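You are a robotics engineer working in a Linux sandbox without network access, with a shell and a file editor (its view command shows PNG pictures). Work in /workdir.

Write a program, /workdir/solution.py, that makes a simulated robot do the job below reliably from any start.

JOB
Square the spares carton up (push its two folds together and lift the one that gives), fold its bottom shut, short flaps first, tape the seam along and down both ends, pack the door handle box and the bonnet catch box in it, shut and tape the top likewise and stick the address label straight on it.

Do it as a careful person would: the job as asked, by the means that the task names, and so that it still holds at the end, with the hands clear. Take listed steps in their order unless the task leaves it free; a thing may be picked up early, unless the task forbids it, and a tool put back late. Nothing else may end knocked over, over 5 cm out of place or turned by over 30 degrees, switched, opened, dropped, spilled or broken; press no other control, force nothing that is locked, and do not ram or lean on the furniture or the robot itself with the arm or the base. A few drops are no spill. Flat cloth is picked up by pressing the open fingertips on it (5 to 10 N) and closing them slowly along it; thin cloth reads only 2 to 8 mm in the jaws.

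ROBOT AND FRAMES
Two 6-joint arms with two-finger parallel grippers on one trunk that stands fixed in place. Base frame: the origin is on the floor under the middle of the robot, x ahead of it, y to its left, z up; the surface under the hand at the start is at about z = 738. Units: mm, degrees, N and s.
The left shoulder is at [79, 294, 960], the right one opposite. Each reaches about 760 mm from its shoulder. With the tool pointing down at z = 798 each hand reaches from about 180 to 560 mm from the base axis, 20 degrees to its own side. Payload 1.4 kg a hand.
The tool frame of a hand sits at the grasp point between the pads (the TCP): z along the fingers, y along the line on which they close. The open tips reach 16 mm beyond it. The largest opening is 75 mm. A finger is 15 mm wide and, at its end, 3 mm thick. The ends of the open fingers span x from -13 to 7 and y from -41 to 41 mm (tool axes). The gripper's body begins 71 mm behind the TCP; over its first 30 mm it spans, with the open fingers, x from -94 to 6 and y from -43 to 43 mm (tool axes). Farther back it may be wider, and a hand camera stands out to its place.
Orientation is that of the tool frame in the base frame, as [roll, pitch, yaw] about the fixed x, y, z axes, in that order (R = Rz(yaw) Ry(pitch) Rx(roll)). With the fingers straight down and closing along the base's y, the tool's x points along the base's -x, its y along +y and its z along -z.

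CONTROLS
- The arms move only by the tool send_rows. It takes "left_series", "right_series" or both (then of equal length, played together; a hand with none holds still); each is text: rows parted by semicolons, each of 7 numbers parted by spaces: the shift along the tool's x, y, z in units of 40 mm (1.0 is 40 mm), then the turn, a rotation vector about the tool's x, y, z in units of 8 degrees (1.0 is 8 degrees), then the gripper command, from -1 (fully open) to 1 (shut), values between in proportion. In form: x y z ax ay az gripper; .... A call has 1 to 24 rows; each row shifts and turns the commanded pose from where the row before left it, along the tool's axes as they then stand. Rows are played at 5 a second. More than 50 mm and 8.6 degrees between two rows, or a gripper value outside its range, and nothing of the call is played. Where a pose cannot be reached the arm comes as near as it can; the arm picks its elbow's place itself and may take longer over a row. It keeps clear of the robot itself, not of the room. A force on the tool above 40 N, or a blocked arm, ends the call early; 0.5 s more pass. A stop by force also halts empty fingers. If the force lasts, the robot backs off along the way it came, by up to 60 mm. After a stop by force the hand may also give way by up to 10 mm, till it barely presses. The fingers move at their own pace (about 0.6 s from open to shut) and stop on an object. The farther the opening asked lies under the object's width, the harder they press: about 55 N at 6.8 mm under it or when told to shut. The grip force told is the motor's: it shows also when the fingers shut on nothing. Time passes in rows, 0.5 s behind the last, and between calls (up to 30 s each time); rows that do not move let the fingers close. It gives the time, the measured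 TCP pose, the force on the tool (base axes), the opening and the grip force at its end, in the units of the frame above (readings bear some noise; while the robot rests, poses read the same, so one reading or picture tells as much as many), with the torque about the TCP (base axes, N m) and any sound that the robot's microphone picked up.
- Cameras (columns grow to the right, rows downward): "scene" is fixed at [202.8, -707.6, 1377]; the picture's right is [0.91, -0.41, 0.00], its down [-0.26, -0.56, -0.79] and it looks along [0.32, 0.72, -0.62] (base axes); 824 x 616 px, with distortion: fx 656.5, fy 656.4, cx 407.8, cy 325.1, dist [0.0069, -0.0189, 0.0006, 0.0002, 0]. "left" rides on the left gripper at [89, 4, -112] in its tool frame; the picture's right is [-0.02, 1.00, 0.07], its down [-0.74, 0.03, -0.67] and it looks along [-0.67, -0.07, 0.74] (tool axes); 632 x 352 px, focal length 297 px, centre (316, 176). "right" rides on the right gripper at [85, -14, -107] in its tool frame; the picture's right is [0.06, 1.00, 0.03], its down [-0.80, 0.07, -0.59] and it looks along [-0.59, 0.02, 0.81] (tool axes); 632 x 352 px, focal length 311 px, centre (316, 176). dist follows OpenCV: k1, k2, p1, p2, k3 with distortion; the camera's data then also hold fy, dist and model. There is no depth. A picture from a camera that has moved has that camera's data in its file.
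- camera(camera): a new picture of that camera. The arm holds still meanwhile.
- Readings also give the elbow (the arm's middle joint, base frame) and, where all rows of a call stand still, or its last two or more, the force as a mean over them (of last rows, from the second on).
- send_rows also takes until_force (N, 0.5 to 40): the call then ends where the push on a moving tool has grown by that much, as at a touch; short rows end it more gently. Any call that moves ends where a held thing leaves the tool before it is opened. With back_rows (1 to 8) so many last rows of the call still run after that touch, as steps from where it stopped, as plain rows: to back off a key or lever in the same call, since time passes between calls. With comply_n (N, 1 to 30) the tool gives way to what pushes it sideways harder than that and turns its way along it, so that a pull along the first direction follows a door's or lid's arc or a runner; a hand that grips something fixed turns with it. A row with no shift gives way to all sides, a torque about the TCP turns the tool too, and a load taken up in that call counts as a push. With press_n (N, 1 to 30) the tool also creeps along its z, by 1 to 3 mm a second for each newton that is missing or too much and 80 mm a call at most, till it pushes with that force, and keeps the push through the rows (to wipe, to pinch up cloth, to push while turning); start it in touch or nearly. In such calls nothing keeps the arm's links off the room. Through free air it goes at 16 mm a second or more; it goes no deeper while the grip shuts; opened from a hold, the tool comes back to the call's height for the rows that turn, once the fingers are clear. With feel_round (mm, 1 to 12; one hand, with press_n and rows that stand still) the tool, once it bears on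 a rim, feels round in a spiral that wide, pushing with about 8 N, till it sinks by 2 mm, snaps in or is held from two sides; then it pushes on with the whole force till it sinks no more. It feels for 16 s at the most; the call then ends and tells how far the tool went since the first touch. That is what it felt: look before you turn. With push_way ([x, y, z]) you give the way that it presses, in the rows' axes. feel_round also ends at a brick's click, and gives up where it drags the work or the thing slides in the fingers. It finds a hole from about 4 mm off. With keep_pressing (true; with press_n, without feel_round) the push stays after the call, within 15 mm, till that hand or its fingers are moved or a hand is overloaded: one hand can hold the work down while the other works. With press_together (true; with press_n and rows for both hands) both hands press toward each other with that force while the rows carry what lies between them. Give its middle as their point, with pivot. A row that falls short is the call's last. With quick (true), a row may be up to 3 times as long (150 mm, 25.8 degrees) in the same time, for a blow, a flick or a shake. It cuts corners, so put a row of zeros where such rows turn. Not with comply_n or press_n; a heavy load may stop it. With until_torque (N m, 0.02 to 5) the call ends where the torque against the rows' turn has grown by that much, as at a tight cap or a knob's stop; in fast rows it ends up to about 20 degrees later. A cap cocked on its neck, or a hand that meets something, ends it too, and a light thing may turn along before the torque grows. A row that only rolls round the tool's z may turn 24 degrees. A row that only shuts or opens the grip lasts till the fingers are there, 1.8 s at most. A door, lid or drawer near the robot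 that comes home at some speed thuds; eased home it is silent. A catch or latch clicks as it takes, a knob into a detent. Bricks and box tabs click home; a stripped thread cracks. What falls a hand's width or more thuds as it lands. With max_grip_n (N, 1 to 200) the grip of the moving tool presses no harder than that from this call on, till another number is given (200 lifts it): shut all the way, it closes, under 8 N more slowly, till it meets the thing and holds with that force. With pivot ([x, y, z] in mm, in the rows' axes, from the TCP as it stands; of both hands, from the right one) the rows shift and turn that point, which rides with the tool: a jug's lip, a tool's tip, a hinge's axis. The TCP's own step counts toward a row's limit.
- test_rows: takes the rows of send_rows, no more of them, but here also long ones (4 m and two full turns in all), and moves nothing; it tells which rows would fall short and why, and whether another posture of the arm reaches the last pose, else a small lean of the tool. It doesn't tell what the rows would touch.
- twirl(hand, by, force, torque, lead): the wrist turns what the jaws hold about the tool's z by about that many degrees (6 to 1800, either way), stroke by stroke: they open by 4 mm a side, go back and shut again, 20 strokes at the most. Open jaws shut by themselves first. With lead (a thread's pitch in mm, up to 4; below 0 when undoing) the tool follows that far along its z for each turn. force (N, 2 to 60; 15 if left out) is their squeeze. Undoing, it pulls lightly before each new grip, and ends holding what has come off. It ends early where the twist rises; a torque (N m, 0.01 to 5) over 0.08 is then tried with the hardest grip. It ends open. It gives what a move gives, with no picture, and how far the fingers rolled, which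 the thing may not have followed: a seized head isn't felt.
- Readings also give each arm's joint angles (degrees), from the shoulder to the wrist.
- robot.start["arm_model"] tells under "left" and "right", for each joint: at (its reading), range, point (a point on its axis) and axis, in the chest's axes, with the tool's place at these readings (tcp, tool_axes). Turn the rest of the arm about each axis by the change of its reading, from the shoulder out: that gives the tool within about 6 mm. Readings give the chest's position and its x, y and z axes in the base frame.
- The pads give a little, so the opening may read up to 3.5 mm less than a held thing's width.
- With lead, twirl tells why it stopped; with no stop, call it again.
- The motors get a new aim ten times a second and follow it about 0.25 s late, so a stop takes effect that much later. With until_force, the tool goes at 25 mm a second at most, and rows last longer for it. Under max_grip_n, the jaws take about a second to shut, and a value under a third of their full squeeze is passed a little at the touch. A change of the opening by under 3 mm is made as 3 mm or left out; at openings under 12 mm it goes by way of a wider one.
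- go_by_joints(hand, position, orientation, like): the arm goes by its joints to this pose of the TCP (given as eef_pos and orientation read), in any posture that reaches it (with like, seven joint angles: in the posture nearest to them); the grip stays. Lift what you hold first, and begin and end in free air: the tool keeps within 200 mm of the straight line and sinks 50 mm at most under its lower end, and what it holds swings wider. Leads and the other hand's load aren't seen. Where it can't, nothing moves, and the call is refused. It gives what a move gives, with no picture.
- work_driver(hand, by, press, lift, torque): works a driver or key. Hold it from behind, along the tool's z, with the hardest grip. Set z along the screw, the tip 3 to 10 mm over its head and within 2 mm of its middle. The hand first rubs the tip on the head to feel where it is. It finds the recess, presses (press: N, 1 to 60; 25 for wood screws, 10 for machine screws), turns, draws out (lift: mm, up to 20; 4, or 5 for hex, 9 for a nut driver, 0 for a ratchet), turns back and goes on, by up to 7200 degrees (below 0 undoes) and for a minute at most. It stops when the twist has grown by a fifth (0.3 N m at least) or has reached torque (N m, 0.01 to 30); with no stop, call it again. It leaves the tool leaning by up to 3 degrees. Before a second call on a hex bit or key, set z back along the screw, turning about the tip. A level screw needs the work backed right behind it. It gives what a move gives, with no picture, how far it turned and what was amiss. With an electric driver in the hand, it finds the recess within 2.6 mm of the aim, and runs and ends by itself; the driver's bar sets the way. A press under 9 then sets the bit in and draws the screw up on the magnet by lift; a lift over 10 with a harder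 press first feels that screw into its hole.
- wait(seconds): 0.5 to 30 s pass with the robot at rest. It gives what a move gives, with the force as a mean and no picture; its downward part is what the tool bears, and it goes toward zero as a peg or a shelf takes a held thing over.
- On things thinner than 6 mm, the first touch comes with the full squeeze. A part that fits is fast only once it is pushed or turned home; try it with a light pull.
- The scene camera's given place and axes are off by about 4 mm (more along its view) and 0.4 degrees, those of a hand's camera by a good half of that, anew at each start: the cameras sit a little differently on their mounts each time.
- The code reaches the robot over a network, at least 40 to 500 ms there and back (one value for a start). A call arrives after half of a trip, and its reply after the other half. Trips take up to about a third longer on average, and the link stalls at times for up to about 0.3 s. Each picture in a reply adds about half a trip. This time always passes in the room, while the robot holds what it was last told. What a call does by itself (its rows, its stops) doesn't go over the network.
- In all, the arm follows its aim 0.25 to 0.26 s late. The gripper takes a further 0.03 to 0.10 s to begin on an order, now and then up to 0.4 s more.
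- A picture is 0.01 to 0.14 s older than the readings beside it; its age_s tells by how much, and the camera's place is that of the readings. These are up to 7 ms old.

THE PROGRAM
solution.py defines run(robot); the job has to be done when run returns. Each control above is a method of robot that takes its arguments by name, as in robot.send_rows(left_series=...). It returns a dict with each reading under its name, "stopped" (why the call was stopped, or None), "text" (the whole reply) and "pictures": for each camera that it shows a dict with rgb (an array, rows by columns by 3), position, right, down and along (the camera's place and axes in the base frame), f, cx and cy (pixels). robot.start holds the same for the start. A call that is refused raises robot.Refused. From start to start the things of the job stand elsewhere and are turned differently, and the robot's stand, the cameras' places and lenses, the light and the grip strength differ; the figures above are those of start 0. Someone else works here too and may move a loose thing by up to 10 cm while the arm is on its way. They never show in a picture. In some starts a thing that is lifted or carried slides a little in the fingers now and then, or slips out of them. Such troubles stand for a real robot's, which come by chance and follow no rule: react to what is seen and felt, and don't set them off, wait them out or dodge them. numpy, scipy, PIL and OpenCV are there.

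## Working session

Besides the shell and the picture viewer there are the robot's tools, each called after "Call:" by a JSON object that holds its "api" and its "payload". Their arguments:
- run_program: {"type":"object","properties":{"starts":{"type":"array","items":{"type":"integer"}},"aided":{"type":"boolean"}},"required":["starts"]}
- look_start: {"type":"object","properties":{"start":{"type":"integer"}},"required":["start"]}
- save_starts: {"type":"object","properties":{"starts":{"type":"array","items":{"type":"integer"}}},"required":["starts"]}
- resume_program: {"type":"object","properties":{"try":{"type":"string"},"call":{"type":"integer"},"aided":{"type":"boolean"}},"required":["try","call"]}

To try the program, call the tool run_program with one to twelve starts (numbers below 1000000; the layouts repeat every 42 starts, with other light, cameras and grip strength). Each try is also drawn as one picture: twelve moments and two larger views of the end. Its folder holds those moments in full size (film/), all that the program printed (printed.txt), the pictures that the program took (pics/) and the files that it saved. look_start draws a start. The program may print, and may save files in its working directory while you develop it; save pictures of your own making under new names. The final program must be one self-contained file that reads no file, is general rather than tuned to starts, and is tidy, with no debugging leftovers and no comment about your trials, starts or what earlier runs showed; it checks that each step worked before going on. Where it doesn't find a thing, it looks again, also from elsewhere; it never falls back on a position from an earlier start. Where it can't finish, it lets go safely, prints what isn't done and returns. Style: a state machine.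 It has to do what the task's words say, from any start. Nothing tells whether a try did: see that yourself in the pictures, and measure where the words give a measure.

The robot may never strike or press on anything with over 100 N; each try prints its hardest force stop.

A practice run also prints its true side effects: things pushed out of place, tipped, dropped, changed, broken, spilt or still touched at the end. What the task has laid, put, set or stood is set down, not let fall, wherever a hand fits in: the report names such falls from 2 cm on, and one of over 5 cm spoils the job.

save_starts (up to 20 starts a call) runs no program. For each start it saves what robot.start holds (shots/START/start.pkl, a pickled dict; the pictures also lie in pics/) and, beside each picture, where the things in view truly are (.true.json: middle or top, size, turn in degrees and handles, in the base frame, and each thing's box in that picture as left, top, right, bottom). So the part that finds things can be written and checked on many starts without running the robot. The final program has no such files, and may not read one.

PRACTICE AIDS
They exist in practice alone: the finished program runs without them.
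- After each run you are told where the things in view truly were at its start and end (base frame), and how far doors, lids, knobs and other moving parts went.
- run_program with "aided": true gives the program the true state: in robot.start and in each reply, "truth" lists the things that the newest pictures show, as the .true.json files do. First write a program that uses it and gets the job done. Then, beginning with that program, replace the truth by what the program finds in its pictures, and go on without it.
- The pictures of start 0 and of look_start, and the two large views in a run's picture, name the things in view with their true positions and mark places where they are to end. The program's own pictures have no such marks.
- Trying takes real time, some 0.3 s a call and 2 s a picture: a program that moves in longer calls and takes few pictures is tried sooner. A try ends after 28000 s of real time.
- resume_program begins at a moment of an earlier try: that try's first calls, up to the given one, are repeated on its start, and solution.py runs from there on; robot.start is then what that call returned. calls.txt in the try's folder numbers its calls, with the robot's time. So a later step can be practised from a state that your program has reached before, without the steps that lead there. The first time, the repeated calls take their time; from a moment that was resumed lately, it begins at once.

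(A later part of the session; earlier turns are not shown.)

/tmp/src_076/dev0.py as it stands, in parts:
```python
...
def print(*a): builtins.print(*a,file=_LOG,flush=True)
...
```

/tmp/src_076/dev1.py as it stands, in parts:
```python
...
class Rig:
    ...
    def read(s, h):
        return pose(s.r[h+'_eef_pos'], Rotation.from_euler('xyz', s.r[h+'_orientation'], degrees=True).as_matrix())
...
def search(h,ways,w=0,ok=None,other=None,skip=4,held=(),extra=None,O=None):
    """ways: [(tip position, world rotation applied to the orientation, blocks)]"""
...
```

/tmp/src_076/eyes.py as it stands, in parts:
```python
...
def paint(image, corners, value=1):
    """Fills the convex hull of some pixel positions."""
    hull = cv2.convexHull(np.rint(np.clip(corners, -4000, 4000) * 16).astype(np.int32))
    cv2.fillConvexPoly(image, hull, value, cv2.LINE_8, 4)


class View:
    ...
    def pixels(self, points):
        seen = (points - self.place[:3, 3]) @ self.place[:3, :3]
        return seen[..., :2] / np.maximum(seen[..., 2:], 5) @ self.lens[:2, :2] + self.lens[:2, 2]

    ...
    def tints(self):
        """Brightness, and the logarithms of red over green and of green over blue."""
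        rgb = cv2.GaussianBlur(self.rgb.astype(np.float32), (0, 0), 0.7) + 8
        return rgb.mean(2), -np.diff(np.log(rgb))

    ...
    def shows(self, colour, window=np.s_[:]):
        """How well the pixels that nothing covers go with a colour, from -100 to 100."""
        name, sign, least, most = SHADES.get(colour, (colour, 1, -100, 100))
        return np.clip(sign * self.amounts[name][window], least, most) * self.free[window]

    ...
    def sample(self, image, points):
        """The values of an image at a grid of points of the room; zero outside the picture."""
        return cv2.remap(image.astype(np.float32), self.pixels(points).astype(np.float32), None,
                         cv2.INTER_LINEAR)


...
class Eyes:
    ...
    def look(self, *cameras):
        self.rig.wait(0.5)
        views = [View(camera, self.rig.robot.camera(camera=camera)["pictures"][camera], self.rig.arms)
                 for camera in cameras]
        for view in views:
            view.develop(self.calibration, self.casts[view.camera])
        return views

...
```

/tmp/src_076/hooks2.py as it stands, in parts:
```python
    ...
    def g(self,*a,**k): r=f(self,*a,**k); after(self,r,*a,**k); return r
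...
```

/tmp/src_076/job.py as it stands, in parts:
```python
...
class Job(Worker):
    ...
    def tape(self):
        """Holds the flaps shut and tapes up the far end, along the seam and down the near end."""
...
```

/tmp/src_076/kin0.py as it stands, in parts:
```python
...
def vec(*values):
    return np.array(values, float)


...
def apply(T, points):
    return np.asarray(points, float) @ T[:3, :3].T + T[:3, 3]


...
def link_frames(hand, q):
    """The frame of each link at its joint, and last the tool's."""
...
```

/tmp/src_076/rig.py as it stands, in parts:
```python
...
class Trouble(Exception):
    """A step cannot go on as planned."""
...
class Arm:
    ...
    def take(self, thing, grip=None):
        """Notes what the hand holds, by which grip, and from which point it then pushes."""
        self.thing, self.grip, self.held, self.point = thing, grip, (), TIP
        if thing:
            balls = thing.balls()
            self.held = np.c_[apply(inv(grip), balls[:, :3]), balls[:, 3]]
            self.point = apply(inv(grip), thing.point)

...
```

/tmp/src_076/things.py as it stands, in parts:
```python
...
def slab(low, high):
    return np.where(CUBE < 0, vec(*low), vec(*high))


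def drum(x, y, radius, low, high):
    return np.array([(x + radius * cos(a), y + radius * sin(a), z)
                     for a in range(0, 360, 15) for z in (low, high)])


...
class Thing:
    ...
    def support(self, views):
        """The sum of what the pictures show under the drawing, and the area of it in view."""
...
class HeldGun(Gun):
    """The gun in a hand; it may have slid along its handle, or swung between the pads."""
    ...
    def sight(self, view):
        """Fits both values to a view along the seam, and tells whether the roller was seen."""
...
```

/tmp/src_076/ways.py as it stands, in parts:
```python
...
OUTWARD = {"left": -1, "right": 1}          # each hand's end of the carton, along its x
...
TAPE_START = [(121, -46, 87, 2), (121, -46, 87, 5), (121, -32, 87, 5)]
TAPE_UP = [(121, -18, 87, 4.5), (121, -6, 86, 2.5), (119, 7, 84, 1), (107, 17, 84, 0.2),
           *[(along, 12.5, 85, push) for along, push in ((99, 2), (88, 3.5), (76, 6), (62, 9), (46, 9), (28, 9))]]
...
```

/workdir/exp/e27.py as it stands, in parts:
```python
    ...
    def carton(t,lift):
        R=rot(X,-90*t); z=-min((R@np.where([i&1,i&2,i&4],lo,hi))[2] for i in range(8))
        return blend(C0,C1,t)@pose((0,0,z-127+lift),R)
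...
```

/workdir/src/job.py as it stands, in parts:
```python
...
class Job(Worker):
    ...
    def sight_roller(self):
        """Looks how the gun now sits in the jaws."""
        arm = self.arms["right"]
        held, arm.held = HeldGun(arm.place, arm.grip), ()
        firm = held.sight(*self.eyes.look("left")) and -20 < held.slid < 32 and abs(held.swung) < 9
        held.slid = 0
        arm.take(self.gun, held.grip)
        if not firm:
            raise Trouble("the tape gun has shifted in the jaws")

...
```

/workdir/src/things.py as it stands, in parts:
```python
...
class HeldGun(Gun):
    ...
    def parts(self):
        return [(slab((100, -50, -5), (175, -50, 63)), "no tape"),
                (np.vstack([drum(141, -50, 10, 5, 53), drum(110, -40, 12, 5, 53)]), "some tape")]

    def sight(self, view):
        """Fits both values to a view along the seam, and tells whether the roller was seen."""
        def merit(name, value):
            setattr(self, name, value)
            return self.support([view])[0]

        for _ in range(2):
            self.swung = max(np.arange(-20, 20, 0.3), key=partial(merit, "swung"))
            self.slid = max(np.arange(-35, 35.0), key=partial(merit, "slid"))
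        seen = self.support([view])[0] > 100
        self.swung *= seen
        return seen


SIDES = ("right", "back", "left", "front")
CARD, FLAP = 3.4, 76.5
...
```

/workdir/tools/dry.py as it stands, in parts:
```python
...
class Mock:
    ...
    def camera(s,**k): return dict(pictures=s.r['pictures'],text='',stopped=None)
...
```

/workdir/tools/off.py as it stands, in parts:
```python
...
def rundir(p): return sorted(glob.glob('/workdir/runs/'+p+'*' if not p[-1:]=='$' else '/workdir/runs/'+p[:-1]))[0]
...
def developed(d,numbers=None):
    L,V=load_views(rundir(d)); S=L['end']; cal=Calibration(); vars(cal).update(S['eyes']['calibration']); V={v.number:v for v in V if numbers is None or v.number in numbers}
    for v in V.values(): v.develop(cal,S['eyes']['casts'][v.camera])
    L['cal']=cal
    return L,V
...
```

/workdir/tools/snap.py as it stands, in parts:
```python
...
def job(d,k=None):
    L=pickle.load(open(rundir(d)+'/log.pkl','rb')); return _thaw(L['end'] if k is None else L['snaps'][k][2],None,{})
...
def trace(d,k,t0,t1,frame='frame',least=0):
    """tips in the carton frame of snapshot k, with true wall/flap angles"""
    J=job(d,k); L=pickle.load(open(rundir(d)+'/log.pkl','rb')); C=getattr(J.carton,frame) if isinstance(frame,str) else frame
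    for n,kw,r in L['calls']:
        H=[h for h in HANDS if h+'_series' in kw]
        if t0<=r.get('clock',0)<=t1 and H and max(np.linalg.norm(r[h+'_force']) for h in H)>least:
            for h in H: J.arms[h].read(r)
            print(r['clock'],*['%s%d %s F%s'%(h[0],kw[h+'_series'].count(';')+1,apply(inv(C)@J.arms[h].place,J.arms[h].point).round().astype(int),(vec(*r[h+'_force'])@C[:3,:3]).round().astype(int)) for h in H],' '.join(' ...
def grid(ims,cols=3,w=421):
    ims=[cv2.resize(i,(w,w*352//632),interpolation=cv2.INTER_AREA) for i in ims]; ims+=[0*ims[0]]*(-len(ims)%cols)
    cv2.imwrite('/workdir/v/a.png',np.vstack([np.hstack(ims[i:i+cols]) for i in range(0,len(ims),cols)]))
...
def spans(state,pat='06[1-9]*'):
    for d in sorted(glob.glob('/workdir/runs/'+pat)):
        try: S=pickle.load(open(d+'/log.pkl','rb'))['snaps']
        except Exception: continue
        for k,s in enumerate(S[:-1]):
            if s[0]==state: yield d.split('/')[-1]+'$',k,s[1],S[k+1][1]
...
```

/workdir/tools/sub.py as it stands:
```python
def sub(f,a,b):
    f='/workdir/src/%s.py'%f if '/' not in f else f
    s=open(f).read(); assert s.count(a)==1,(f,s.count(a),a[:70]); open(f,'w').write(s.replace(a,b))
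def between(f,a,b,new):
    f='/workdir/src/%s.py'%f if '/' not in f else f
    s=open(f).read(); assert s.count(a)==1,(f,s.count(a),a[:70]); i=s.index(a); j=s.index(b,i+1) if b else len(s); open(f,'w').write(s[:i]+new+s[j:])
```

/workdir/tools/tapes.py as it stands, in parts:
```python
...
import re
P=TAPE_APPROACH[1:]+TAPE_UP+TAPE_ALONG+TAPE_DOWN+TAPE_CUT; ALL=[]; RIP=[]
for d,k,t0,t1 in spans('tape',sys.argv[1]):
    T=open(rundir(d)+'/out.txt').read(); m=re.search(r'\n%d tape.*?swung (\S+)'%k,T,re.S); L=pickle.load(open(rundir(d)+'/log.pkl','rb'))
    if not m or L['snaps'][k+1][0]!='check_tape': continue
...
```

```bash
cd /workdir && cat > /tmp/a.py <<'E'
exec(open('/workdir/tools/snap.py').read())
ims=[]
for d,n in (('076_start32',86),('076_start34',100),('076_start25',86),('076_start27',80)):
    v=list(developed(d+'$',[n])[1].values())[0]
    ims.append(np.uint8(np.clip(v.rgb,0,255))[...,::-1].copy()); s=v.shows('tape'); ims.append(np.uint8(np.dstack([(s.astype(int)+100)*1.2]*3)))
grid(ims,2,480)
E
python3 /tmp/a.py; cat src/eyes.py | sed -n 1,135p
```

```text
# ---------------------------------------------------------------- cameras

CAMERAS = HANDS + ("scene",)
LOOKING_YAWS = {"left": (-72, 15), "right": (-120, 72)}
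FINGER_OUTLINE = np.array([(9, -3, 20), (9, 6, 20), (-14, -3, 19), (-14, 6, 19), (9, 28, -52),
                           (9, 28, -66), (9, -3, -66), (-60, -3, -33), (-94, -3, -42)], float)
PALM_OUTLINE = np.array([(8, y, z) for y in (-66, 66) for z in (-56, -90)], float)
TRUNK_OUTLINES = [np.mgrid[-110:170:8j, -440:440:23j, 825:865:2j].reshape(3, -1).T,
                  np.mgrid[-100:10:2j, -50:50:2j, 865:1700:20j].reshape(3, -1).T]
# Colours that are told by others: by which, with what sign, and within what bounds.
SHADES = {"pale": ("dark", -1, -100, 100), "any": ("dark", 0, 0, 0),
          "no card": ("card", -1, -100, 100), "no tape": ("tape", -1, -100, 0),
          **{"some " + name: (name, 1, -25, 100) for name in ("red", "blue", "tape", "card")}}


def small_move(values):
    return pose(values[:3], from_rotvec(values[3:]))


def paint(image, corners, value=1):
    """Fills the convex hull of some pixel positions."""
    hull = cv2.convexHull(np.rint(np.clip(corners, -4000, 4000) * 16).astype(np.int32))
    cv2.fillConvexPoly(image, hull, value, cv2.LINE_8, 4)


class View:
    """A picture without distortion, and how the arms were read when it was taken."""

    def __init__(self, camera, picture, arms):
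        self.camera, self.rgb = camera, np.ascontiguousarray(picture["rgb"], np.uint8)
        self.lens = np.array([[picture["f"], 0, picture["cx"] - 0.5],
                              [0, picture.get("fy", picture["f"]), picture["cy"] - 0.5], [0, 0, 1]])
        if "dist" in picture:
            self.rgb = cv2.undistort(self.rgb, self.lens, np.array(picture["dist"], float))
        self.given = pose(picture["position"], axes(picture["along"], picture["right"]))
        self.place = self.given
        if camera in arms:
            self.given = inv(arms[camera].reading) @ self.given
        self.joints = {hand: arm.read_joints for hand, arm in arms.items()}
        self.widths = {hand: arm.width for hand, arm in arms.items()}
        self.held = {hand: arm.held for hand, arm in arms.items()}

    def depths(self, points):
        return (points - self.place[:3, 3]) @ self.place[:3, 2]

    def pixels(self, points):
        seen = (points - self.place[:3, 3]) @ self.place[:3, :3]
        return seen[..., :2] / np.maximum(seen[..., 2:], 5) @ self.lens[:2, :2] + self.lens[:2, 2]

    def robot_mask(self, offsets):
        """Where the robot's own parts may cover the picture."""
        mask = np.zeros(self.rgb.shape[:2], np.uint8)
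        for points in TRUNK_OUTLINES:
            ahead = points[self.depths(points) > 20]
            if len(ahead):
                paint(mask, self.pixels(ahead))
        for hand in HANDS:
            q = self.joints[hand] + offsets[hand]
            if hand == self.camera:
                tool = link_frames(hand, q)[-1]
                finger = FINGER_OUTLINE + Y * self.widths[hand] / 2
                for outline in (finger, finger * (1, -1, 1), PALM_OUTLINE):
                    paint(mask, self.pixels(apply(tool, outline)))
                continue
            centres, radii = arm_balls(hand, q, self.widths[hand], self.held[hand])
            for centre, radius in [*zip(centres, radii), (BASE[hand], 60)]:
                depth = self.depths(centre)
                if depth > 2 * radius:
                    size = (1.2 * radius + 5) * self.lens[0, 0] / depth
                    cv2.circle(mask, self.pixels(centre).astype(int).tolist(), int(size), 1, -1)
        return mask > 0

    def tints(self):
        """Brightness, and the logarithms of red over green and of green over blue."""
        rgb = cv2.GaussianBlur(self.rgb.astype(np.float32), (0, 0), 0.7) + 8
        return rgb.mean(2), -np.diff(np.log(rgb))

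    def develop(self, calibration, cast):
        """Places the picture in the room and rates each pixel, from -100 to 100, by colours."""
        self.place = calibration.place_of(self)
        self.free = ~self.robot_mask(calibration.offsets) & self.rgb.any(2)
        bright, tints = self.tints()
        red, yellow = np.moveaxis(tints - cast, -1, 0)
        lit = np.clip((bright - 22) / 12, 0, 1)
        shade = np.log(bright + 10)
        total, share = [cv2.blur(np.float32(image * self.free), (41, 41)) for image in (shade, 1)]
        dark = (total / np.maximum(share, 1e-3) - shade) / 0.2
        redness = lit * (red - 0.8 * np.maximum(yellow, 0)) / 0.1 - np.interp(bright, (45, 75), (4.4, 2.4))
        brown, blue = lit * (0.5 * red + 0.87 * yellow), lit * (-0.8 * red - 0.6 * yellow)
        amounts = {"card": np.minimum(brown / 0.065 - 2, -redness),
                   "tape": np.minimum(brown / 0.08 - 6.5, -redness),
                   "red": redness, "blue": blue / 0.1 - 2.2, "bluish": blue / 0.04 - 3.5,
                   "ink": lit * np.minimum(yellow - 0.1, 0.15 * yellow - red) / 0.04,
                   "dark": dark}
        self.amounts = {name: np.int8(100 * np.clip(amount, -1, 1)) for name, amount in amounts.items()}

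    def shows(self, colour, window=np.s_[:]):
        """How well the pixels that nothing covers go with a colour, from -100 to 100."""
        name, sign, least, most = SHADES.get(colour, (colour, 1, -100, 100))
        return np.clip(sign * self.amounts[name][window], least, most) * self.free[window]

    @cached_property
    def slopes(self):
        """How fast the logarithm of the brightness changes across and down the picture."""
        return np.dstack(np.gradient(np.log(self.tints()[0] + 10))[::-1]) * self.free[..., None]

    def without(self, things):
        """A copy of the picture in which some things are blanked out."""
        mask, view = np.zeros(self.free.shape, np.uint8), copy.copy(self)
        for thing in things:
            for corners, _ in thing.parts():
                corners = apply(thing.frame, corners)
                if self.depths(corners).min() > 10:
                    paint(mask, self.pixels(corners))
        view.free = self.free & (cv2.dilate(mask, np.ones((5, 5))) == 0)
        return view

    def sample(self, image, points):
        """The values of an image at a grid of points of the room; zero outside the picture."""
        return cv2.remap(image.astype(np.float32), self.pixels(points).astype(np.float32), None,
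                         cv2.INTER_LINEAR)


def colour_cast(views):
    """The tint that a camera gives to grey."""
    tints = np.vstack([tints[(bright > 80) & (bright < 235)][::7]
                       for bright, tints in map(View.tints, views)])
    cast = np.zeros(2, np.float32)
    for radius in (0.3, 0.15, 0.08):
        cast = np.median(tints[np.linalg.norm(tints - cast, axis=1) < radius], 0)
    return cast
```

View /workdir/v/a.png

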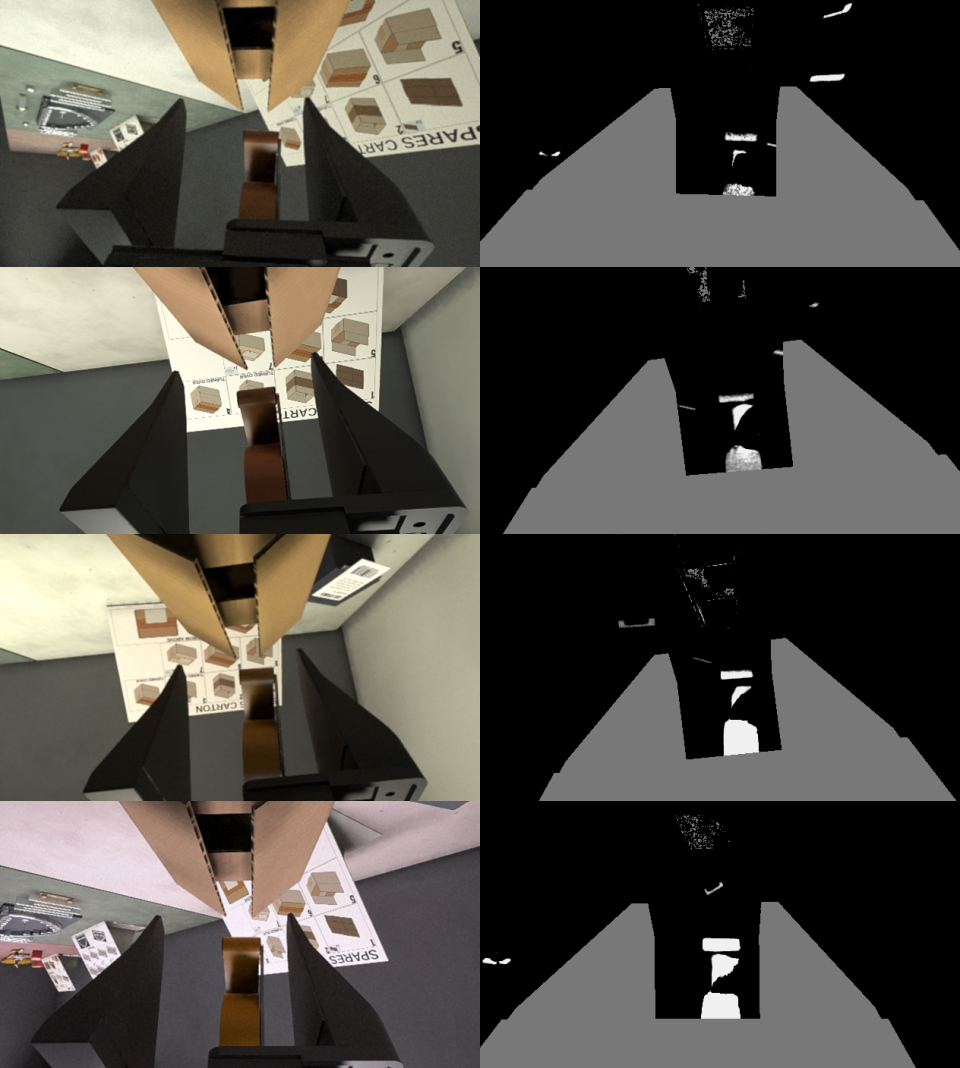

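```bash
cd /workdir && cat > tools/sights.py <<'E'
"""collects all sightings of the held gun: S=[(name,view,tool,grip)]"""
exec(open('/workdir/tools/snap.py').read())
import re
def sights(pat):
    S=[]
    for d,k,t0,t1 in spans('tape',pat):
        T=open(rundir(d)+'/out.txt').read(); m=re.search(r'\n%d tape[^\n]*\n(?:  [^\n]*\n)*?  sight #(\d+)'%k,T)
        if not m: continue
        J=job(d,k); L,V=developed(d,[int(m[1])]); v=list(V.values())[0]
        S.append((d[:-1].replace('_start','/')+':%d'%k,v,link_frames('right',v.joints['right']+J.arms['right'].offsets)[-1],J.arms['right'].grip,J.eyes.casts['left'] if hasattr(J.eyes,'casts') else None))
    return S
E
sed -n 135,290p src/eyes.py | grep -n "cast" ; cat > /tmp/a.py <<'E'
exec(open('/workdir/tools/sights.py').read())
ims=[]
for n,v,tool,grip,cast in sights('07[356]*'):
    h=HeldGun(tool,grip); c=v.pixels(apply(h.frame,vec(110,-50,29))).astype(int)
    bright,t=v.tints(); red,yellow=np.moveaxis(t-cast,-1,0); brown=.5*red+.87*yellow
    m=np.zeros(bright.shape,np.uint8); paint(m,v.pixels(apply(h.frame,np.vstack([drum(141,-50,6,14,44),drum(110,-40,8,14,44)])))); m=m>0
    if n.endswith((':9',':10',':11',':13')): print(n,'bright',np.percentile(bright[m],(10,50,90)).round(),'brown',(100*np.percentile(brown[m],(10,50,90))).round(),'red',(100*np.median(red[m])).round(),'yellow',(100*np.median(yellow[m])).round())
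    a=cv2.getRectSubPix(v.rgb,(96,150),(float(c[0]),float(c[1])+10))[...,::-1].copy(); ims.append(cv2.putText(a,n[2:],(2,10),0,.35,(0,255,0)))
ims+=[0*ims[0]]*(-len(ims)%12); cv2.imwrite('v/a.png',np.vstack([np.hstack(ims[i:i+12]) for i in range(0,len(ims),12)]))
E
python3 /tmp/a.py
```

```text
101:        self.casts, self.random = dict.fromkeys(CAMERAS, 0), np.random.default_rng(0)
108:            view.develop(self.calibration, self.casts[view.camera])
115:            self.casts[camera] = colour_cast([view for view in views if view.camera == camera])
117:            view.develop(self.calibration, self.casts[view.camera])
073/2:10 bright [22. 48. 86.] brown [16. 67. 93.] red 44.0 yellow 52.0
073/24:10 bright [ 32.  60. 120.] brown [ 20.  86. 136.] red 34.0 yellow 80.0
073/33:9 bright [28. 46. 74.] brown [39. 70. 86.] red 42.0 yellow 55.0
073/36:10 bright [40. 54. 78.] brown [25. 56. 70.] red 37.0 yellow 42.0
073/6:10 bright [38. 59. 87.] brown [20. 55. 72.] red 41.0 yellow 39.0
075/11:9 bright [ 25.  57. 116.] brown [12. 69. 92.] red 33.0 yellow 60.0
075/14:10 bright [ 36.  59. 102.] brown [ 22.  81. 121.] red 31.0 yellow 75.0
075/17:9 bright [27. 51. 87.] brown [ 38. 104. 136.] red 40.0 yellow 96.0
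075/18:10 bright [34. 48. 87.] brown [ 35.  96. 133.] red 42.0 yellow 85.0
075/19:11 bright [37. 63. 91.] brown [ -1.  70. 112.] red 37.0 yellow 59.0
075/20:9 bright [ 28.  57. 120.] brown [ 17.  79. 123.] red 39.0 yellow 68.0
075/7:9 bright [28. 52. 76.] brown [17. 61. 88.] red 44.0 yellow 45.0
075/8:13 bright [ 28.  55. 101.] brown [10. 60. 81.] red 33.0 yellow 49.0
076/23:11 bright [27. 49. 78.] brown [ 16.  97. 123.] red 41.0 yellow 88.0
076/25:9 bright [ 31.  56. 115.] brown [16. 54. 83.] red 31.0 yellow 44.0
076/27:9 bright [ 38.  66. 130.] brown [ 10.  93. 149.] red 35.0 yellow 87.0
076/28:10 bright [ 36.  64. 106.] brown [22. 58. 89.] red 31.0 yellow 49.0
076/29:10 bright [ 35.  67. 126.] brown [ 18.  76. 128.] red 37.0 yellow 66.0
076/30:9 bright [30. 54. 91.] brown [ 34. 108. 158.] red 37.0 yellow 102.0
076/31:13 bright [22. 44. 84.] brown [ 18.  72. 101.] red 35.0 yellow 62.0
076/32:10 bright [ 29.  63. 113.] brown [14. 43. 61.] red 36.0 yellow 28.0
076/34:13 bright [24. 46. 65.] brown [18. 50. 65.] red 43.0 yellow 32.0
```

View /workdir/v/a.png

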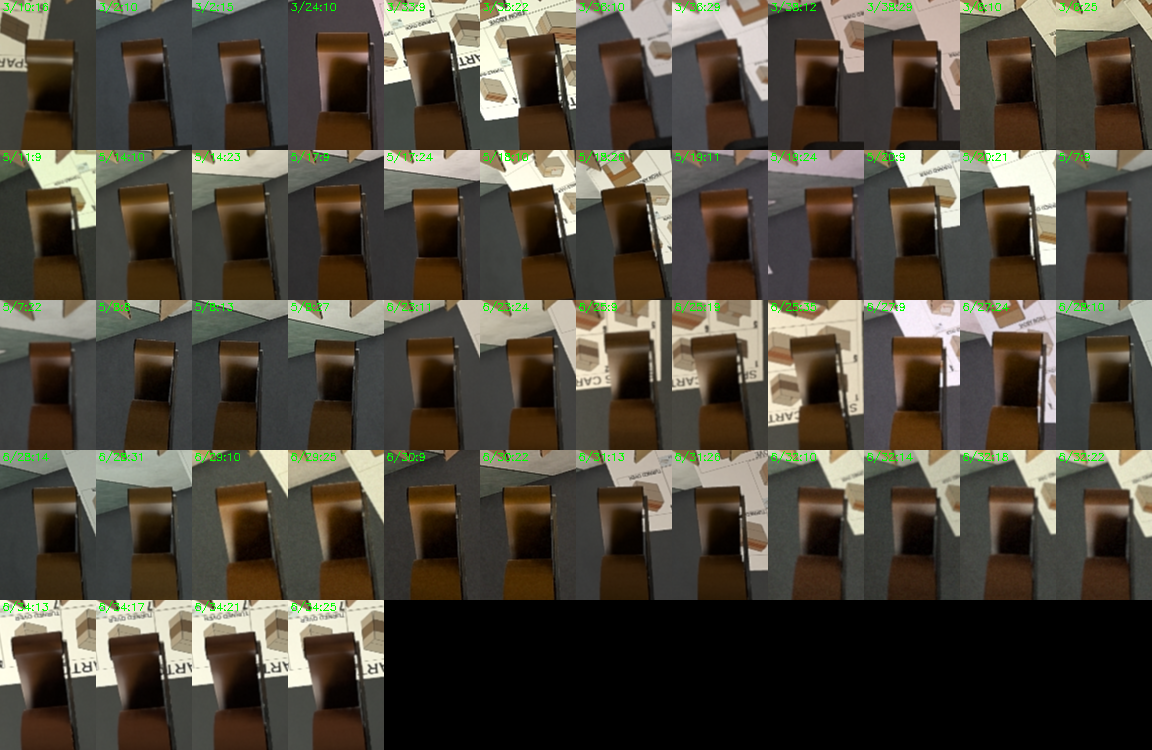

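```bash
cd /workdir && cat > /tmp/e.py <<'E'
exec(open('/workdir/tools/sub.py').read())
sub('eyes','''                   "red": redness,''','''                   "warm": np.minimum(red / 0.05 - 4, (135 - bright) / 20),
                   "red": redness,''')
sub('eyes','"no tape": ("tape", -1, -100, 0)','"no warm": ("warm", -1, -100, 0)')
sub('eyes','("red", "blue", "tape", "card")','("red", "blue", "warm", "card")')
sub('things','"no tape")','"no warm")'); sub('things','"some tape")','"some warm")')
E
python3 /tmp/e.py; cat > /tmp/a.py <<'E'
exec(open('/workdir/tools/sights.py').read())
ims=[]; out=[]
for n,v,tool,grip,cast in sights('07[356]*'):
    h=HeldGun(tool,grip); c=v.pixels(apply(h.frame,vec(110,-50,29))).astype(int); h.sight(v)
    r='%s %.0f %.1f %.0f'%(n[2:],h.slid,h.swung,h.support([v])[0]); s=v.shows('warm')
    v.amounts['warm']=v.amounts['tape']; g=HeldGun(tool,grip); g.sight(v); out.append(r+' (%.0f %.1f)'%(g.slid,g.swung))
    a=cv2.getRectSubPix(np.uint8(np.dstack([(s.astype(int)+100)*1.2]*3)),(96,130),(float(c[0]),float(c[1])))[...,::-1].copy(); ims.append(cv2.resize(cv2.putText(a,n[2:],(2,10),0,.4,(0,255,0)),None,fx=.75,fy=.75,interpolation=3))
print(' | '.join(out))
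ims+=[0*ims[0]]*(-len(ims)%13); cv2.imwrite('v/a.png',np.vstack([np.hstack(ims[i:i+13]) for i in range(0,len(ims),13)]))
E
python3 /tmp/a.py
```

```text
3/10:16 14 0.4 1695 (15 0.4) | 3/2:10 9 -0.2 1340 (-5 -0.2) | 3/2:15 9 0.7 1353 (2 0.4) | 3/24:10 9 1.9 1971 (7 1.9) | 3/33:9 7 -0.8 1883 (4 -1.1) | 3/33:22 9 1.9 1784 (11 1.6) | 3/36:10 9 -0.5 1580 (9 -0.5) | 3/36:29 9 -0.2 1593 (6 -0.2) | 3/38:12 11 0.4 1378 (0 0.4) | 3/38:29 12 0.7 1414 (7 1.0) | 3/6:10 9 1.0 1709 (8 0.4) | 3/6:25 11 2.2 1711 (11 1.9) | 5/11:9 10 0.7 1314 (6 0.7) | 5/14:10 10 0.7 1883 (10 0.7) | 5/14:23 11 0.7 1792 (11 0.4) | 5/17:9 8 1.0 1879 (8 1.0) | 5/17:24 11 1.3 1860 (11 1.3) | 5/18:10 9 1.9 1820 (7 2.2) | 5/18:26 7 1.0 1616 (-16 1.0) | 5/19:11 14 1.6 1993 (15 1.6) | 5/19:24 12 4.6 2019 (12 4.6) | 5/20:9 9 0.7 1585 (9 0.7) | 5/20:21 10 0.1 1677 (10 0.1) | 5/7:9 11 0.4 1583 (6 1.0) | 5/7:22 12 0.7 1611 (11 0.7) | 5/8:8 8 3.7 1245 (8 3.7) | 5/8:13 11 -0.5 1078 (0 -0.2) | 5/8:27 10 -0.2 1076 (-5 -0.5) | 6/23:11 11 -0.2 1812 (7 -0.2) | 6/23:24 10 0.7 1823 (1 0.7) | 6/25:9 3 1.9 1176 (0 2.2) | 6/25:19 7 -1.4 1216 (4 -1.4) | 6/25:35 7 -0.5 1175 (2 -0.5) | 6/27:9 12 1.3 1894 (12 1.3) | 6/27:24 6 2.8 1945 (6 2.8) | 6/28:10 7 1.3 1321 (5 1.3) | 6/28:14 7 2.2 1258 (3 2.8) | 6/28:31 8 2.2 1333 (8 2.2) | 6/29:10 10 1.3 1815 (10 1.3) | 6/29:25 9 0.7 1863 (8 0.7) | 6/30:9 10 0.4 1963 (8 0.4) | 6/30:22 10 0.1 1933 (8 -0.2) | 6/31:13 8 -1.1 1406 (-1 -1.1) | 6/31:26 9 -0.5 1500 (-3 -0.5) | 6/32:10 9 1.6 1454 (-6 0.0) | 6/32:14 9 0.4 1376 (-9 0.0) | 6/32:18 9 1.0 1384 (-35 0.0) | 6/32:22 10 0.7 1329 (-7 -0.0) | 6/34:13 6 -2.9 2030 (4 -0.0) | 6/34:17 8 -2.3 2057 (2 -0.0) | 6/34:21 7 -2.3 2084 (2 -0.0) | 6/34:25 8 -1.4 2128 (3 -0.0)
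```

View /workdir/v/a.png

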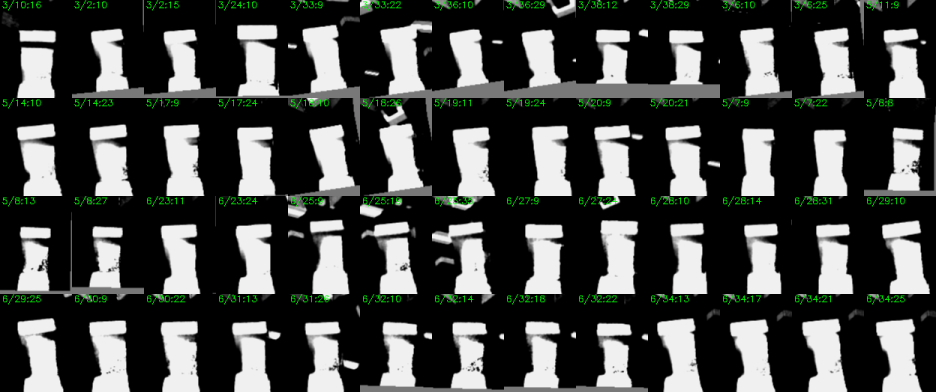

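```bash
cd /workdir && cat > /tmp/e.py <<'E'
exec(open('/workdir/tools/sub.py').read())
sub('things','''(slab((100, -50, -5), (175, -50, 63)), "no warm"),
                (np.vstack([drum(141, -50, 10, 5, 53), drum(110, -40, 12, 5, 53)]), "some warm")]''','''(slab((91, -50, -5), (166, -50, 63)), "no warm"),
                (np.vstack([drum(132, -50, 10, 5, 53), drum(101, -40, 12, 5, 53)]), "some warm")]''')
between('things','''    def sight(self, view):''','SIDES = (','''    def sight(self, view):
        """Fits both values to a view along the seam, and tells whether the gun sits well."""
        def merit(name, value):
            setattr(self, name, value)
            return self.support([view])[0]

        for _ in range(2):
            self.swung = max(np.arange(-20, 20, 0.3), key=partial(merit, "swung"))
            self.slid = max(np.arange(-35, 35.0), key=partial(merit, "slid"))
        return self.support([view])[0] > 200 and abs(self.slid) < 22 and abs(self.swung) < 9


''')
between('job','''        firm = held.sight(''','''            raise Trouble("the tape gun has shifted''','''        firm = held.sight(*self.eyes.look("left"))
        arm.take(self.gun, held.grip)
        if not firm:
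''')
sub('/workdir/tools/tapes.py','TAPE_APPROACH[1:]+TAPE_UP','TAPE_APPROACH[1:]+TAPE_START+TAPE_UP')
E
python3 /tmp/e.py; python3 tools/tapes.py '076*' | cut -c1-150; cat > /tmp/a.py <<'E'
exec(open('/workdir/tools/snap.py').read())
trace('076_start25$',9,815,870,'top')
E
python3 /tmp/a.py
```

```text
076_start23$ 11 wall -9 near 1 ...rr.....rrr.rr.rrrrrr....r.rS..
076_start23$ 24 wall -9 near 2 ...rrr....rrr.rrrrrrrrr...rr.rS..
076_start25$ 19 wall -9 near -2 ....rr....rrr.rrrrrrrrr....r.rS..
076_start25$ 35 wall -9 near -1 ...rr....r.rr.rrrrrrrrr...rr.rS..
076_start27$ 9 wall -9 near 1 ...rrr....rrr.rr.rrrrrr....r.rS..
076_start27$ 24 wall -9 near -3 ...rr.....rrr.rrrrrrrrr...rrr.S..
076_start28$ 10 wall -9 near 1 ...r.r....rrr.rrrrrrrr....rr.rS..
076_start28$ 14 wall -13 near 6 ...rr.r..r.r.r..rrrrrr...r.r.rS..
076_start28$ 31 wall -9 near -1 ..r.rr....rrr.r.rrrrrr...r...SS..
076_start29$ 10 wall -9 near 1 ...rrr.....rr.rrrrrrrrr...rr.rS..
076_start29$ 25 wall -9 near 0 ...rrr....rrr.r.rrrrrr...rr..rS..
076_start30$ 9 wall -9 near 1 ...rrr....r.r.rrrrrrrr.....r.rS..
076_start30$ 22 wall -9 near 0 ...rrr....rrr.rrrrrrrrr...rr.rS..
076_start31$ 13 wall -9 near -0 ...rrr....rrr.rrrrrrrrr...rr.rS..
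076_start31$ 26 wall -9 near 1 ...rr.r...rrr.rrrrrrrr...rrr.rS..
0 [150 -20  84   0] x   -6   -4    7 | y   -4   -1    1 | z    1    4    7 | x-wall [ 3.  5. 18.]
1 [135 -47  87   0] x   -5   -2    9 | y   -2   -0    2 | z   -2    1    3 | x-wall [ 4.  7. 20.]
2 [121 -46  87   2] x   -8   -5   -5 | y   -3   -2    1 | z   -5   -4   -3 | x-wall [3. 4. 4.]
3 [121 -46  87   5] x  -12   -9   -9 | y   -4   -1    0 | z   -3   -2   -0 | x-wall [-0.  0.  0.]
4 [121 -32  87   5] x  -13   -9   -9 | y   -5   -3    0 | z   -7   -5   -3 | x-wall [0. 0. 0.]
5 [121.  -18.   87.    4.5] x  -12   -9   -8 | y   -3   -2    1 | z   -4   -2    1 | x-wall [-0.  1.  1.]
6 [121.   -6.   86.    2.5] x  -10   -6   -6 | y   -2   -1    2 | z   -2   -1    3 | x-wall [2. 3. 3.]
7 [119   7  84   1] x  -13  -11   -7 | y    0    3    5 | z    0    2    4 | x-wall [-4. -1.  2.]
8 [107.   17.   84.    0.2] x   -3   -1    1 | y   -5   -1    2 | z   -2    0    3 | x-wall [ 7.  8. 14.]
9 [99.  12.5 85.   2. ] x   -7   -5    5 | y   -6   -4    1 | z   -4   -1    3 | x-wall [ 2.  4. 15.]
10 [88.  12.5 85.   3.5] x   -2    1   11 | y   -1   -0    1 | z   -4   -1    2 | x-wall [ 7. 10. 20.]
11 [76.  12.5 85.   6. ] x   -8   -3   -1 | y   -2   -1    2 | z   -5   -2    4 | x-wall [ 1.  7. 10.]
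12 [62.  12.5 85.   9. ] x   -6   -3   -1 | y   -4   -3   -1 | z   -5   -3    3 | x-wall [3. 6. 8.]
13 [46.  12.5 85.   9. ] x   11   14   15 | y   -5   -3   -2 | z   -5   -3    2 | x-wall [20. 23. 24.]
14 [28.  12.5 85.   9. ] x    6    9   13 | y   -5   -5   -3 | z   -5   -3    3 | x-wall [15. 18. 24.]
15 [28.  12.5 85.   9. ] x  -12   -3   -0 | y  -14   -8   -5 | z   -5   -2    4 | x-wall [-3.  6. 10.]
16 [ 9.  12.5 77.5  8.7] x  -10   -9   -5 | y  -10   -6   -4 | z   -5   -2    4 | x-wall [-1.  1.  4.]
17 [-10.   12.5  70.    8.3] x   -8   -6   -3 | y   -6   -5   -3 | z   -5   -3    3 | x-wall [1. 3. 6.]
18 [-29.   12.5  62.5   8. ] x   -7   -4   -2 | y   -6   -4   -2 | z   -6   -3    3 | x-wall [3. 6. 8.]
19 [-48.   12.5  55.    7.7] x   -7   -4   -0 | y   -6   -4   -2 | z   -5   -3    3 | x-wall [2. 5. 9.]
20 [-67.   12.5  47.5   7.3] x   -8   -3    3 | y   -4   -2   -0 | z   -5   -3    4 | x-wall [ 1.  6. 12.]
21 [-86.   12.5  40.    7. ] x   -8   -4   -1 | y   -2   -1    1 | z   -4   -2    3 | x-wall [1. 6. 8.]
22 [-95.   12.5  39.    4. ] x   -9   -3   -1 | y   -1   -0    3 | z   -3   -1    4 | x-wall [ 0.  6. 10.]
23 [-104.    12.5   39.     1.5] x  -11   -6   -1 | y   -1    2    5 | z   -2   -0    5 | x-wall [-2.  4. 10.]
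24 [-117.    10.5   39.     0.2] x  -12   -6   -1 | y    0    2    3 | z   -4   -2    2 | x-wall [-3.  3. 10.]
25 [-122   -8   39    1] x   -3    1    5 | y   -2    0    2 | z    7   10   12 | x-wall [ 6. 10. 14.]
26 [-121.   -14.    39.     3.5] x   -3   -0    5 | y   -6   -2    2 | z    0    4   14 | x-wall [ 7.  9. 14.]
27 [-121  -27   39    5] x   -2    1    7 | y   -9   -3    4 | z   -3    4   24 | x-wall [ 7. 10. 19.]
28 [-121  -39   39    5] x   -3    1    6 | y   -6   -2    7 | z   -0    3   13 | x-wall [ 7. 10. 19.]
29 [-121  -50   39    5] x   -2    1    7 | y  -18   -2   -1 | z  -30    3    8 | x-wall [ 7. 10. 19.]
30 [-121  -51   52    5] x   -2    0    7 | y   -7   -1    1 | z  -12    2    7 | x-wall [ 7.  9. 19.]
31 [-123  -52   61    5] x   -4   -1    5 | y   -2    1    2 | z   -1    5   11 | x-wall [ 6.  8. 18.]
32 [-126  -53   70    5] x   -4   -2    5 | y    5    6   12 | z    5   11   18 | x-wall [ 6.  8. 17.]
819.3 l24 [-79   5   4] F[ 0  1 13] lb90 lw87 fb90 bb90 rb90  
820.8 l4 [-81   3  -3] F[-5  0 22] lb90 lw87 fb90 bb90 rb90  
824.2 r13 [149  -9 -17] F[ 0  0 -4] lb90 lw87 fb90 bb90 rb90  
825.9 r5 [135  -8 -47] F[ 0 -2 -4] lb90 lw87 fb90 bb90 rb90  
828.0 r7 [117  -8 -50] F[ 2  1 -3] lb90 lw87 fb90 bb90 rb90  
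830.4 r8 [113  -8 -49] F[ 4  0 -4] lb90 lw87 fb90 bb90 rb90  
831.5 r2 [113  -9 -35] F[ 3 -2 -6] lb90 lw87 fb90 bb90 rb90 rip 
832.8 r3 [114  -9 -20] F[ 4 -1 -5] lb90 lw87 fb90 bb90 rb90 rip 
834.7 r6 [116  -6  -8] F[ 2  1 -4] lb90 lw87 fb90 bb90 rb90  
836.5 r5 [115  -3  10] F[ 1 -1 -3] lb90 lw87 fb90 bb90 rb90  
837.6 r2 [110  -5  18] F[ 2  1 -3] lb90 lw87 fb90 bb90 rb90  
839.1 r4 [110  -7  14] F[ 2  1 -2] lb90 lw87 fb90 bb90 rb90  
840.6 r4 [110  -9  12] F[3 0 0] lb90 lw87 fb90 bb90 rb90 rip 
842.6 r6 [107 -12  12] F[4 0 0] lb90 lw87 fb90 bb90 rb90  
844.7 r7 [103 -13  11] F[7 1 1] lb90 lw87 fb90 bb90 rb90  
846.0 r3 [  1 -15  21] F[1 0 3] lb90 lw87 fb90 bb90 rb90 rip 
849.5 r8 [-1 -9 25] F[ 0  0 -4] lb90 lw87 fb90 bb90 rb90 rip 
851.7 l7 [-73   2   8] F[-1  0  0] lb90 lw87 fb90 bb90 rb90  
853.8 l7 [-119    5   60] F[0 1 0] lb90 lw87 fb90 bb90 rb90  
856.8 r7 [  0 -44  84] F[ 0 -1 -5] lb90 lw87 fb90 bb90 rb90  
863.5 r24 [ 193 -223   18] F[ 0 -1 -4] lb90 lw87 fb90 bb90 rb90 snap 
867.0 r14 [ 231 -421  -78] F[ 0  0 -4] lb90 lw87 fb90 bb90 rb90  
868.8 r5 [ 231 -421 -123] F[ 0  0 -4] lb90 lw87 fb90 bb90 rb90  
869.7 r1 [ 230 -421 -126] F[ 1  0 -4] lb90 lw87 fb90 bb90 rb90  
```

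```bash
cd /workdir && cat > /tmp/a.py <<'E'
exec(open('/workdir/tools/snap.py').read())
trace('076_start28$',31,1858,1878,'top')
ims=[]
for d,k,n in (('076_start28',12,85),('076_start28',16,97),('076_start28',33,153),('076_start25',12,93),('076_start25',21,119),('076_start27',11,85)):
    C=job(d+'$',k).carton.top
    for v in developed(d+'$',[n-1,n])[1].values():
        e=OUTWARD[v.camera]; g=np.moveaxis(np.mgrid[109*e:109*e+.5,-70:70:.7,15:-85:-.7][:,0],0,-1).transpose(1,0,2)
        a=np.uint8(v.sample(v.rgb,apply(C,g)))[...,::-1].copy(); ims.append(cv2.putText(a,d[9:]+' '+str(n)+v.camera[0],(2,140),0,.4,(0,255,0)))
cv2.imwrite('v/a.png',np.vstack([np.hstack(ims[i:i+4]) for i in range(0,len(ims),4)]))
E
python3 /tmp/a.py | cut -c1-100
```

```text
1859.1 l12 [-5 43 25] F[-1  0 -1] ft90 lt92 bt90 rt90  
1863.4 l18 [ -3  49 -10] F[ 0  2 16] ft90 lt92 bt90 rt90  
1864.6 r3 [-95  -4  10] F[ 1 -1 -1] ft90 lt92 bt90 rt90  
1865.7 r2 [-103   -5   11] F[ 1  0 -2] ft90 lt92 bt90 rt90  
1866.9 r2 [-116   -4   11] F[ 0  0 -5] ft90 lt92 bt90 rt90  
1868.2 r3 [-115   -4    2] F[ 0 -1 -3] ft90 lt92 bt90 rt90 rip 
1869.8 r5 [-114   -4    0] F[-5  0  0] ft90 lt92 bt90 rt90  
1871.1 r3 [-114   -1   -3] F[-8 -1  4] ft90 lt92 bt90 rt90  
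1872.1 r2 [-120    3  -26] F[-6 -1 -2] ft90 lt92 bt90 rt90  
1873.2 r2 [-118  -23  -79] F[-4 -1 -3] ft90 lt92 bt90 rt90 rip, snap, rip 
1874.9 r5 [-120  -12  -62] F[-5  2 -4] ft90 lt92 bt90 rt90 rip, snap 
1876.1 r3 [-122   -5  -53] F[-5  0 -2] ft90 lt92 bt90 rt90  
1877.4 r3 [-127    0  -48] F[-6 -2 -1] ft90 lt92 bt90 rt90  Traceback (most recent call last):
  File "/tmp/a.py", line 7, in <module>
    e=OUTWARD[v.camera]; g=np.moveaxis(np.mgrid[109*e:109*e+.5,-70:70:.7,15:-85:-.7][:,0],0,-1).transpose(1,0,2)
      ~~~~~~~^^^^^^^^^^
KeyError: 'scene'
```

View /workdir/v/a.png

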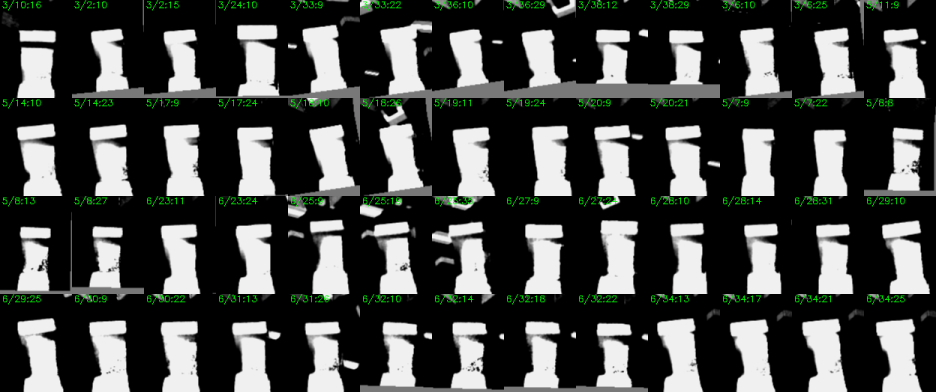

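```bash
cd /workdir && sed -i "s/^trace.*//; s/        e=OUTWARD\[v.camera\];/        if v.camera=='scene': continue\n        e=OUTWARD[v.camera];/; s/^cv2.imwrite/ims+=[0*ims[0]]*(-len(ims)%4); cv2.imwrite/" /tmp/a.py && python3 /tmp/a.py | cut -c1-100
```

```text
(no output)
```

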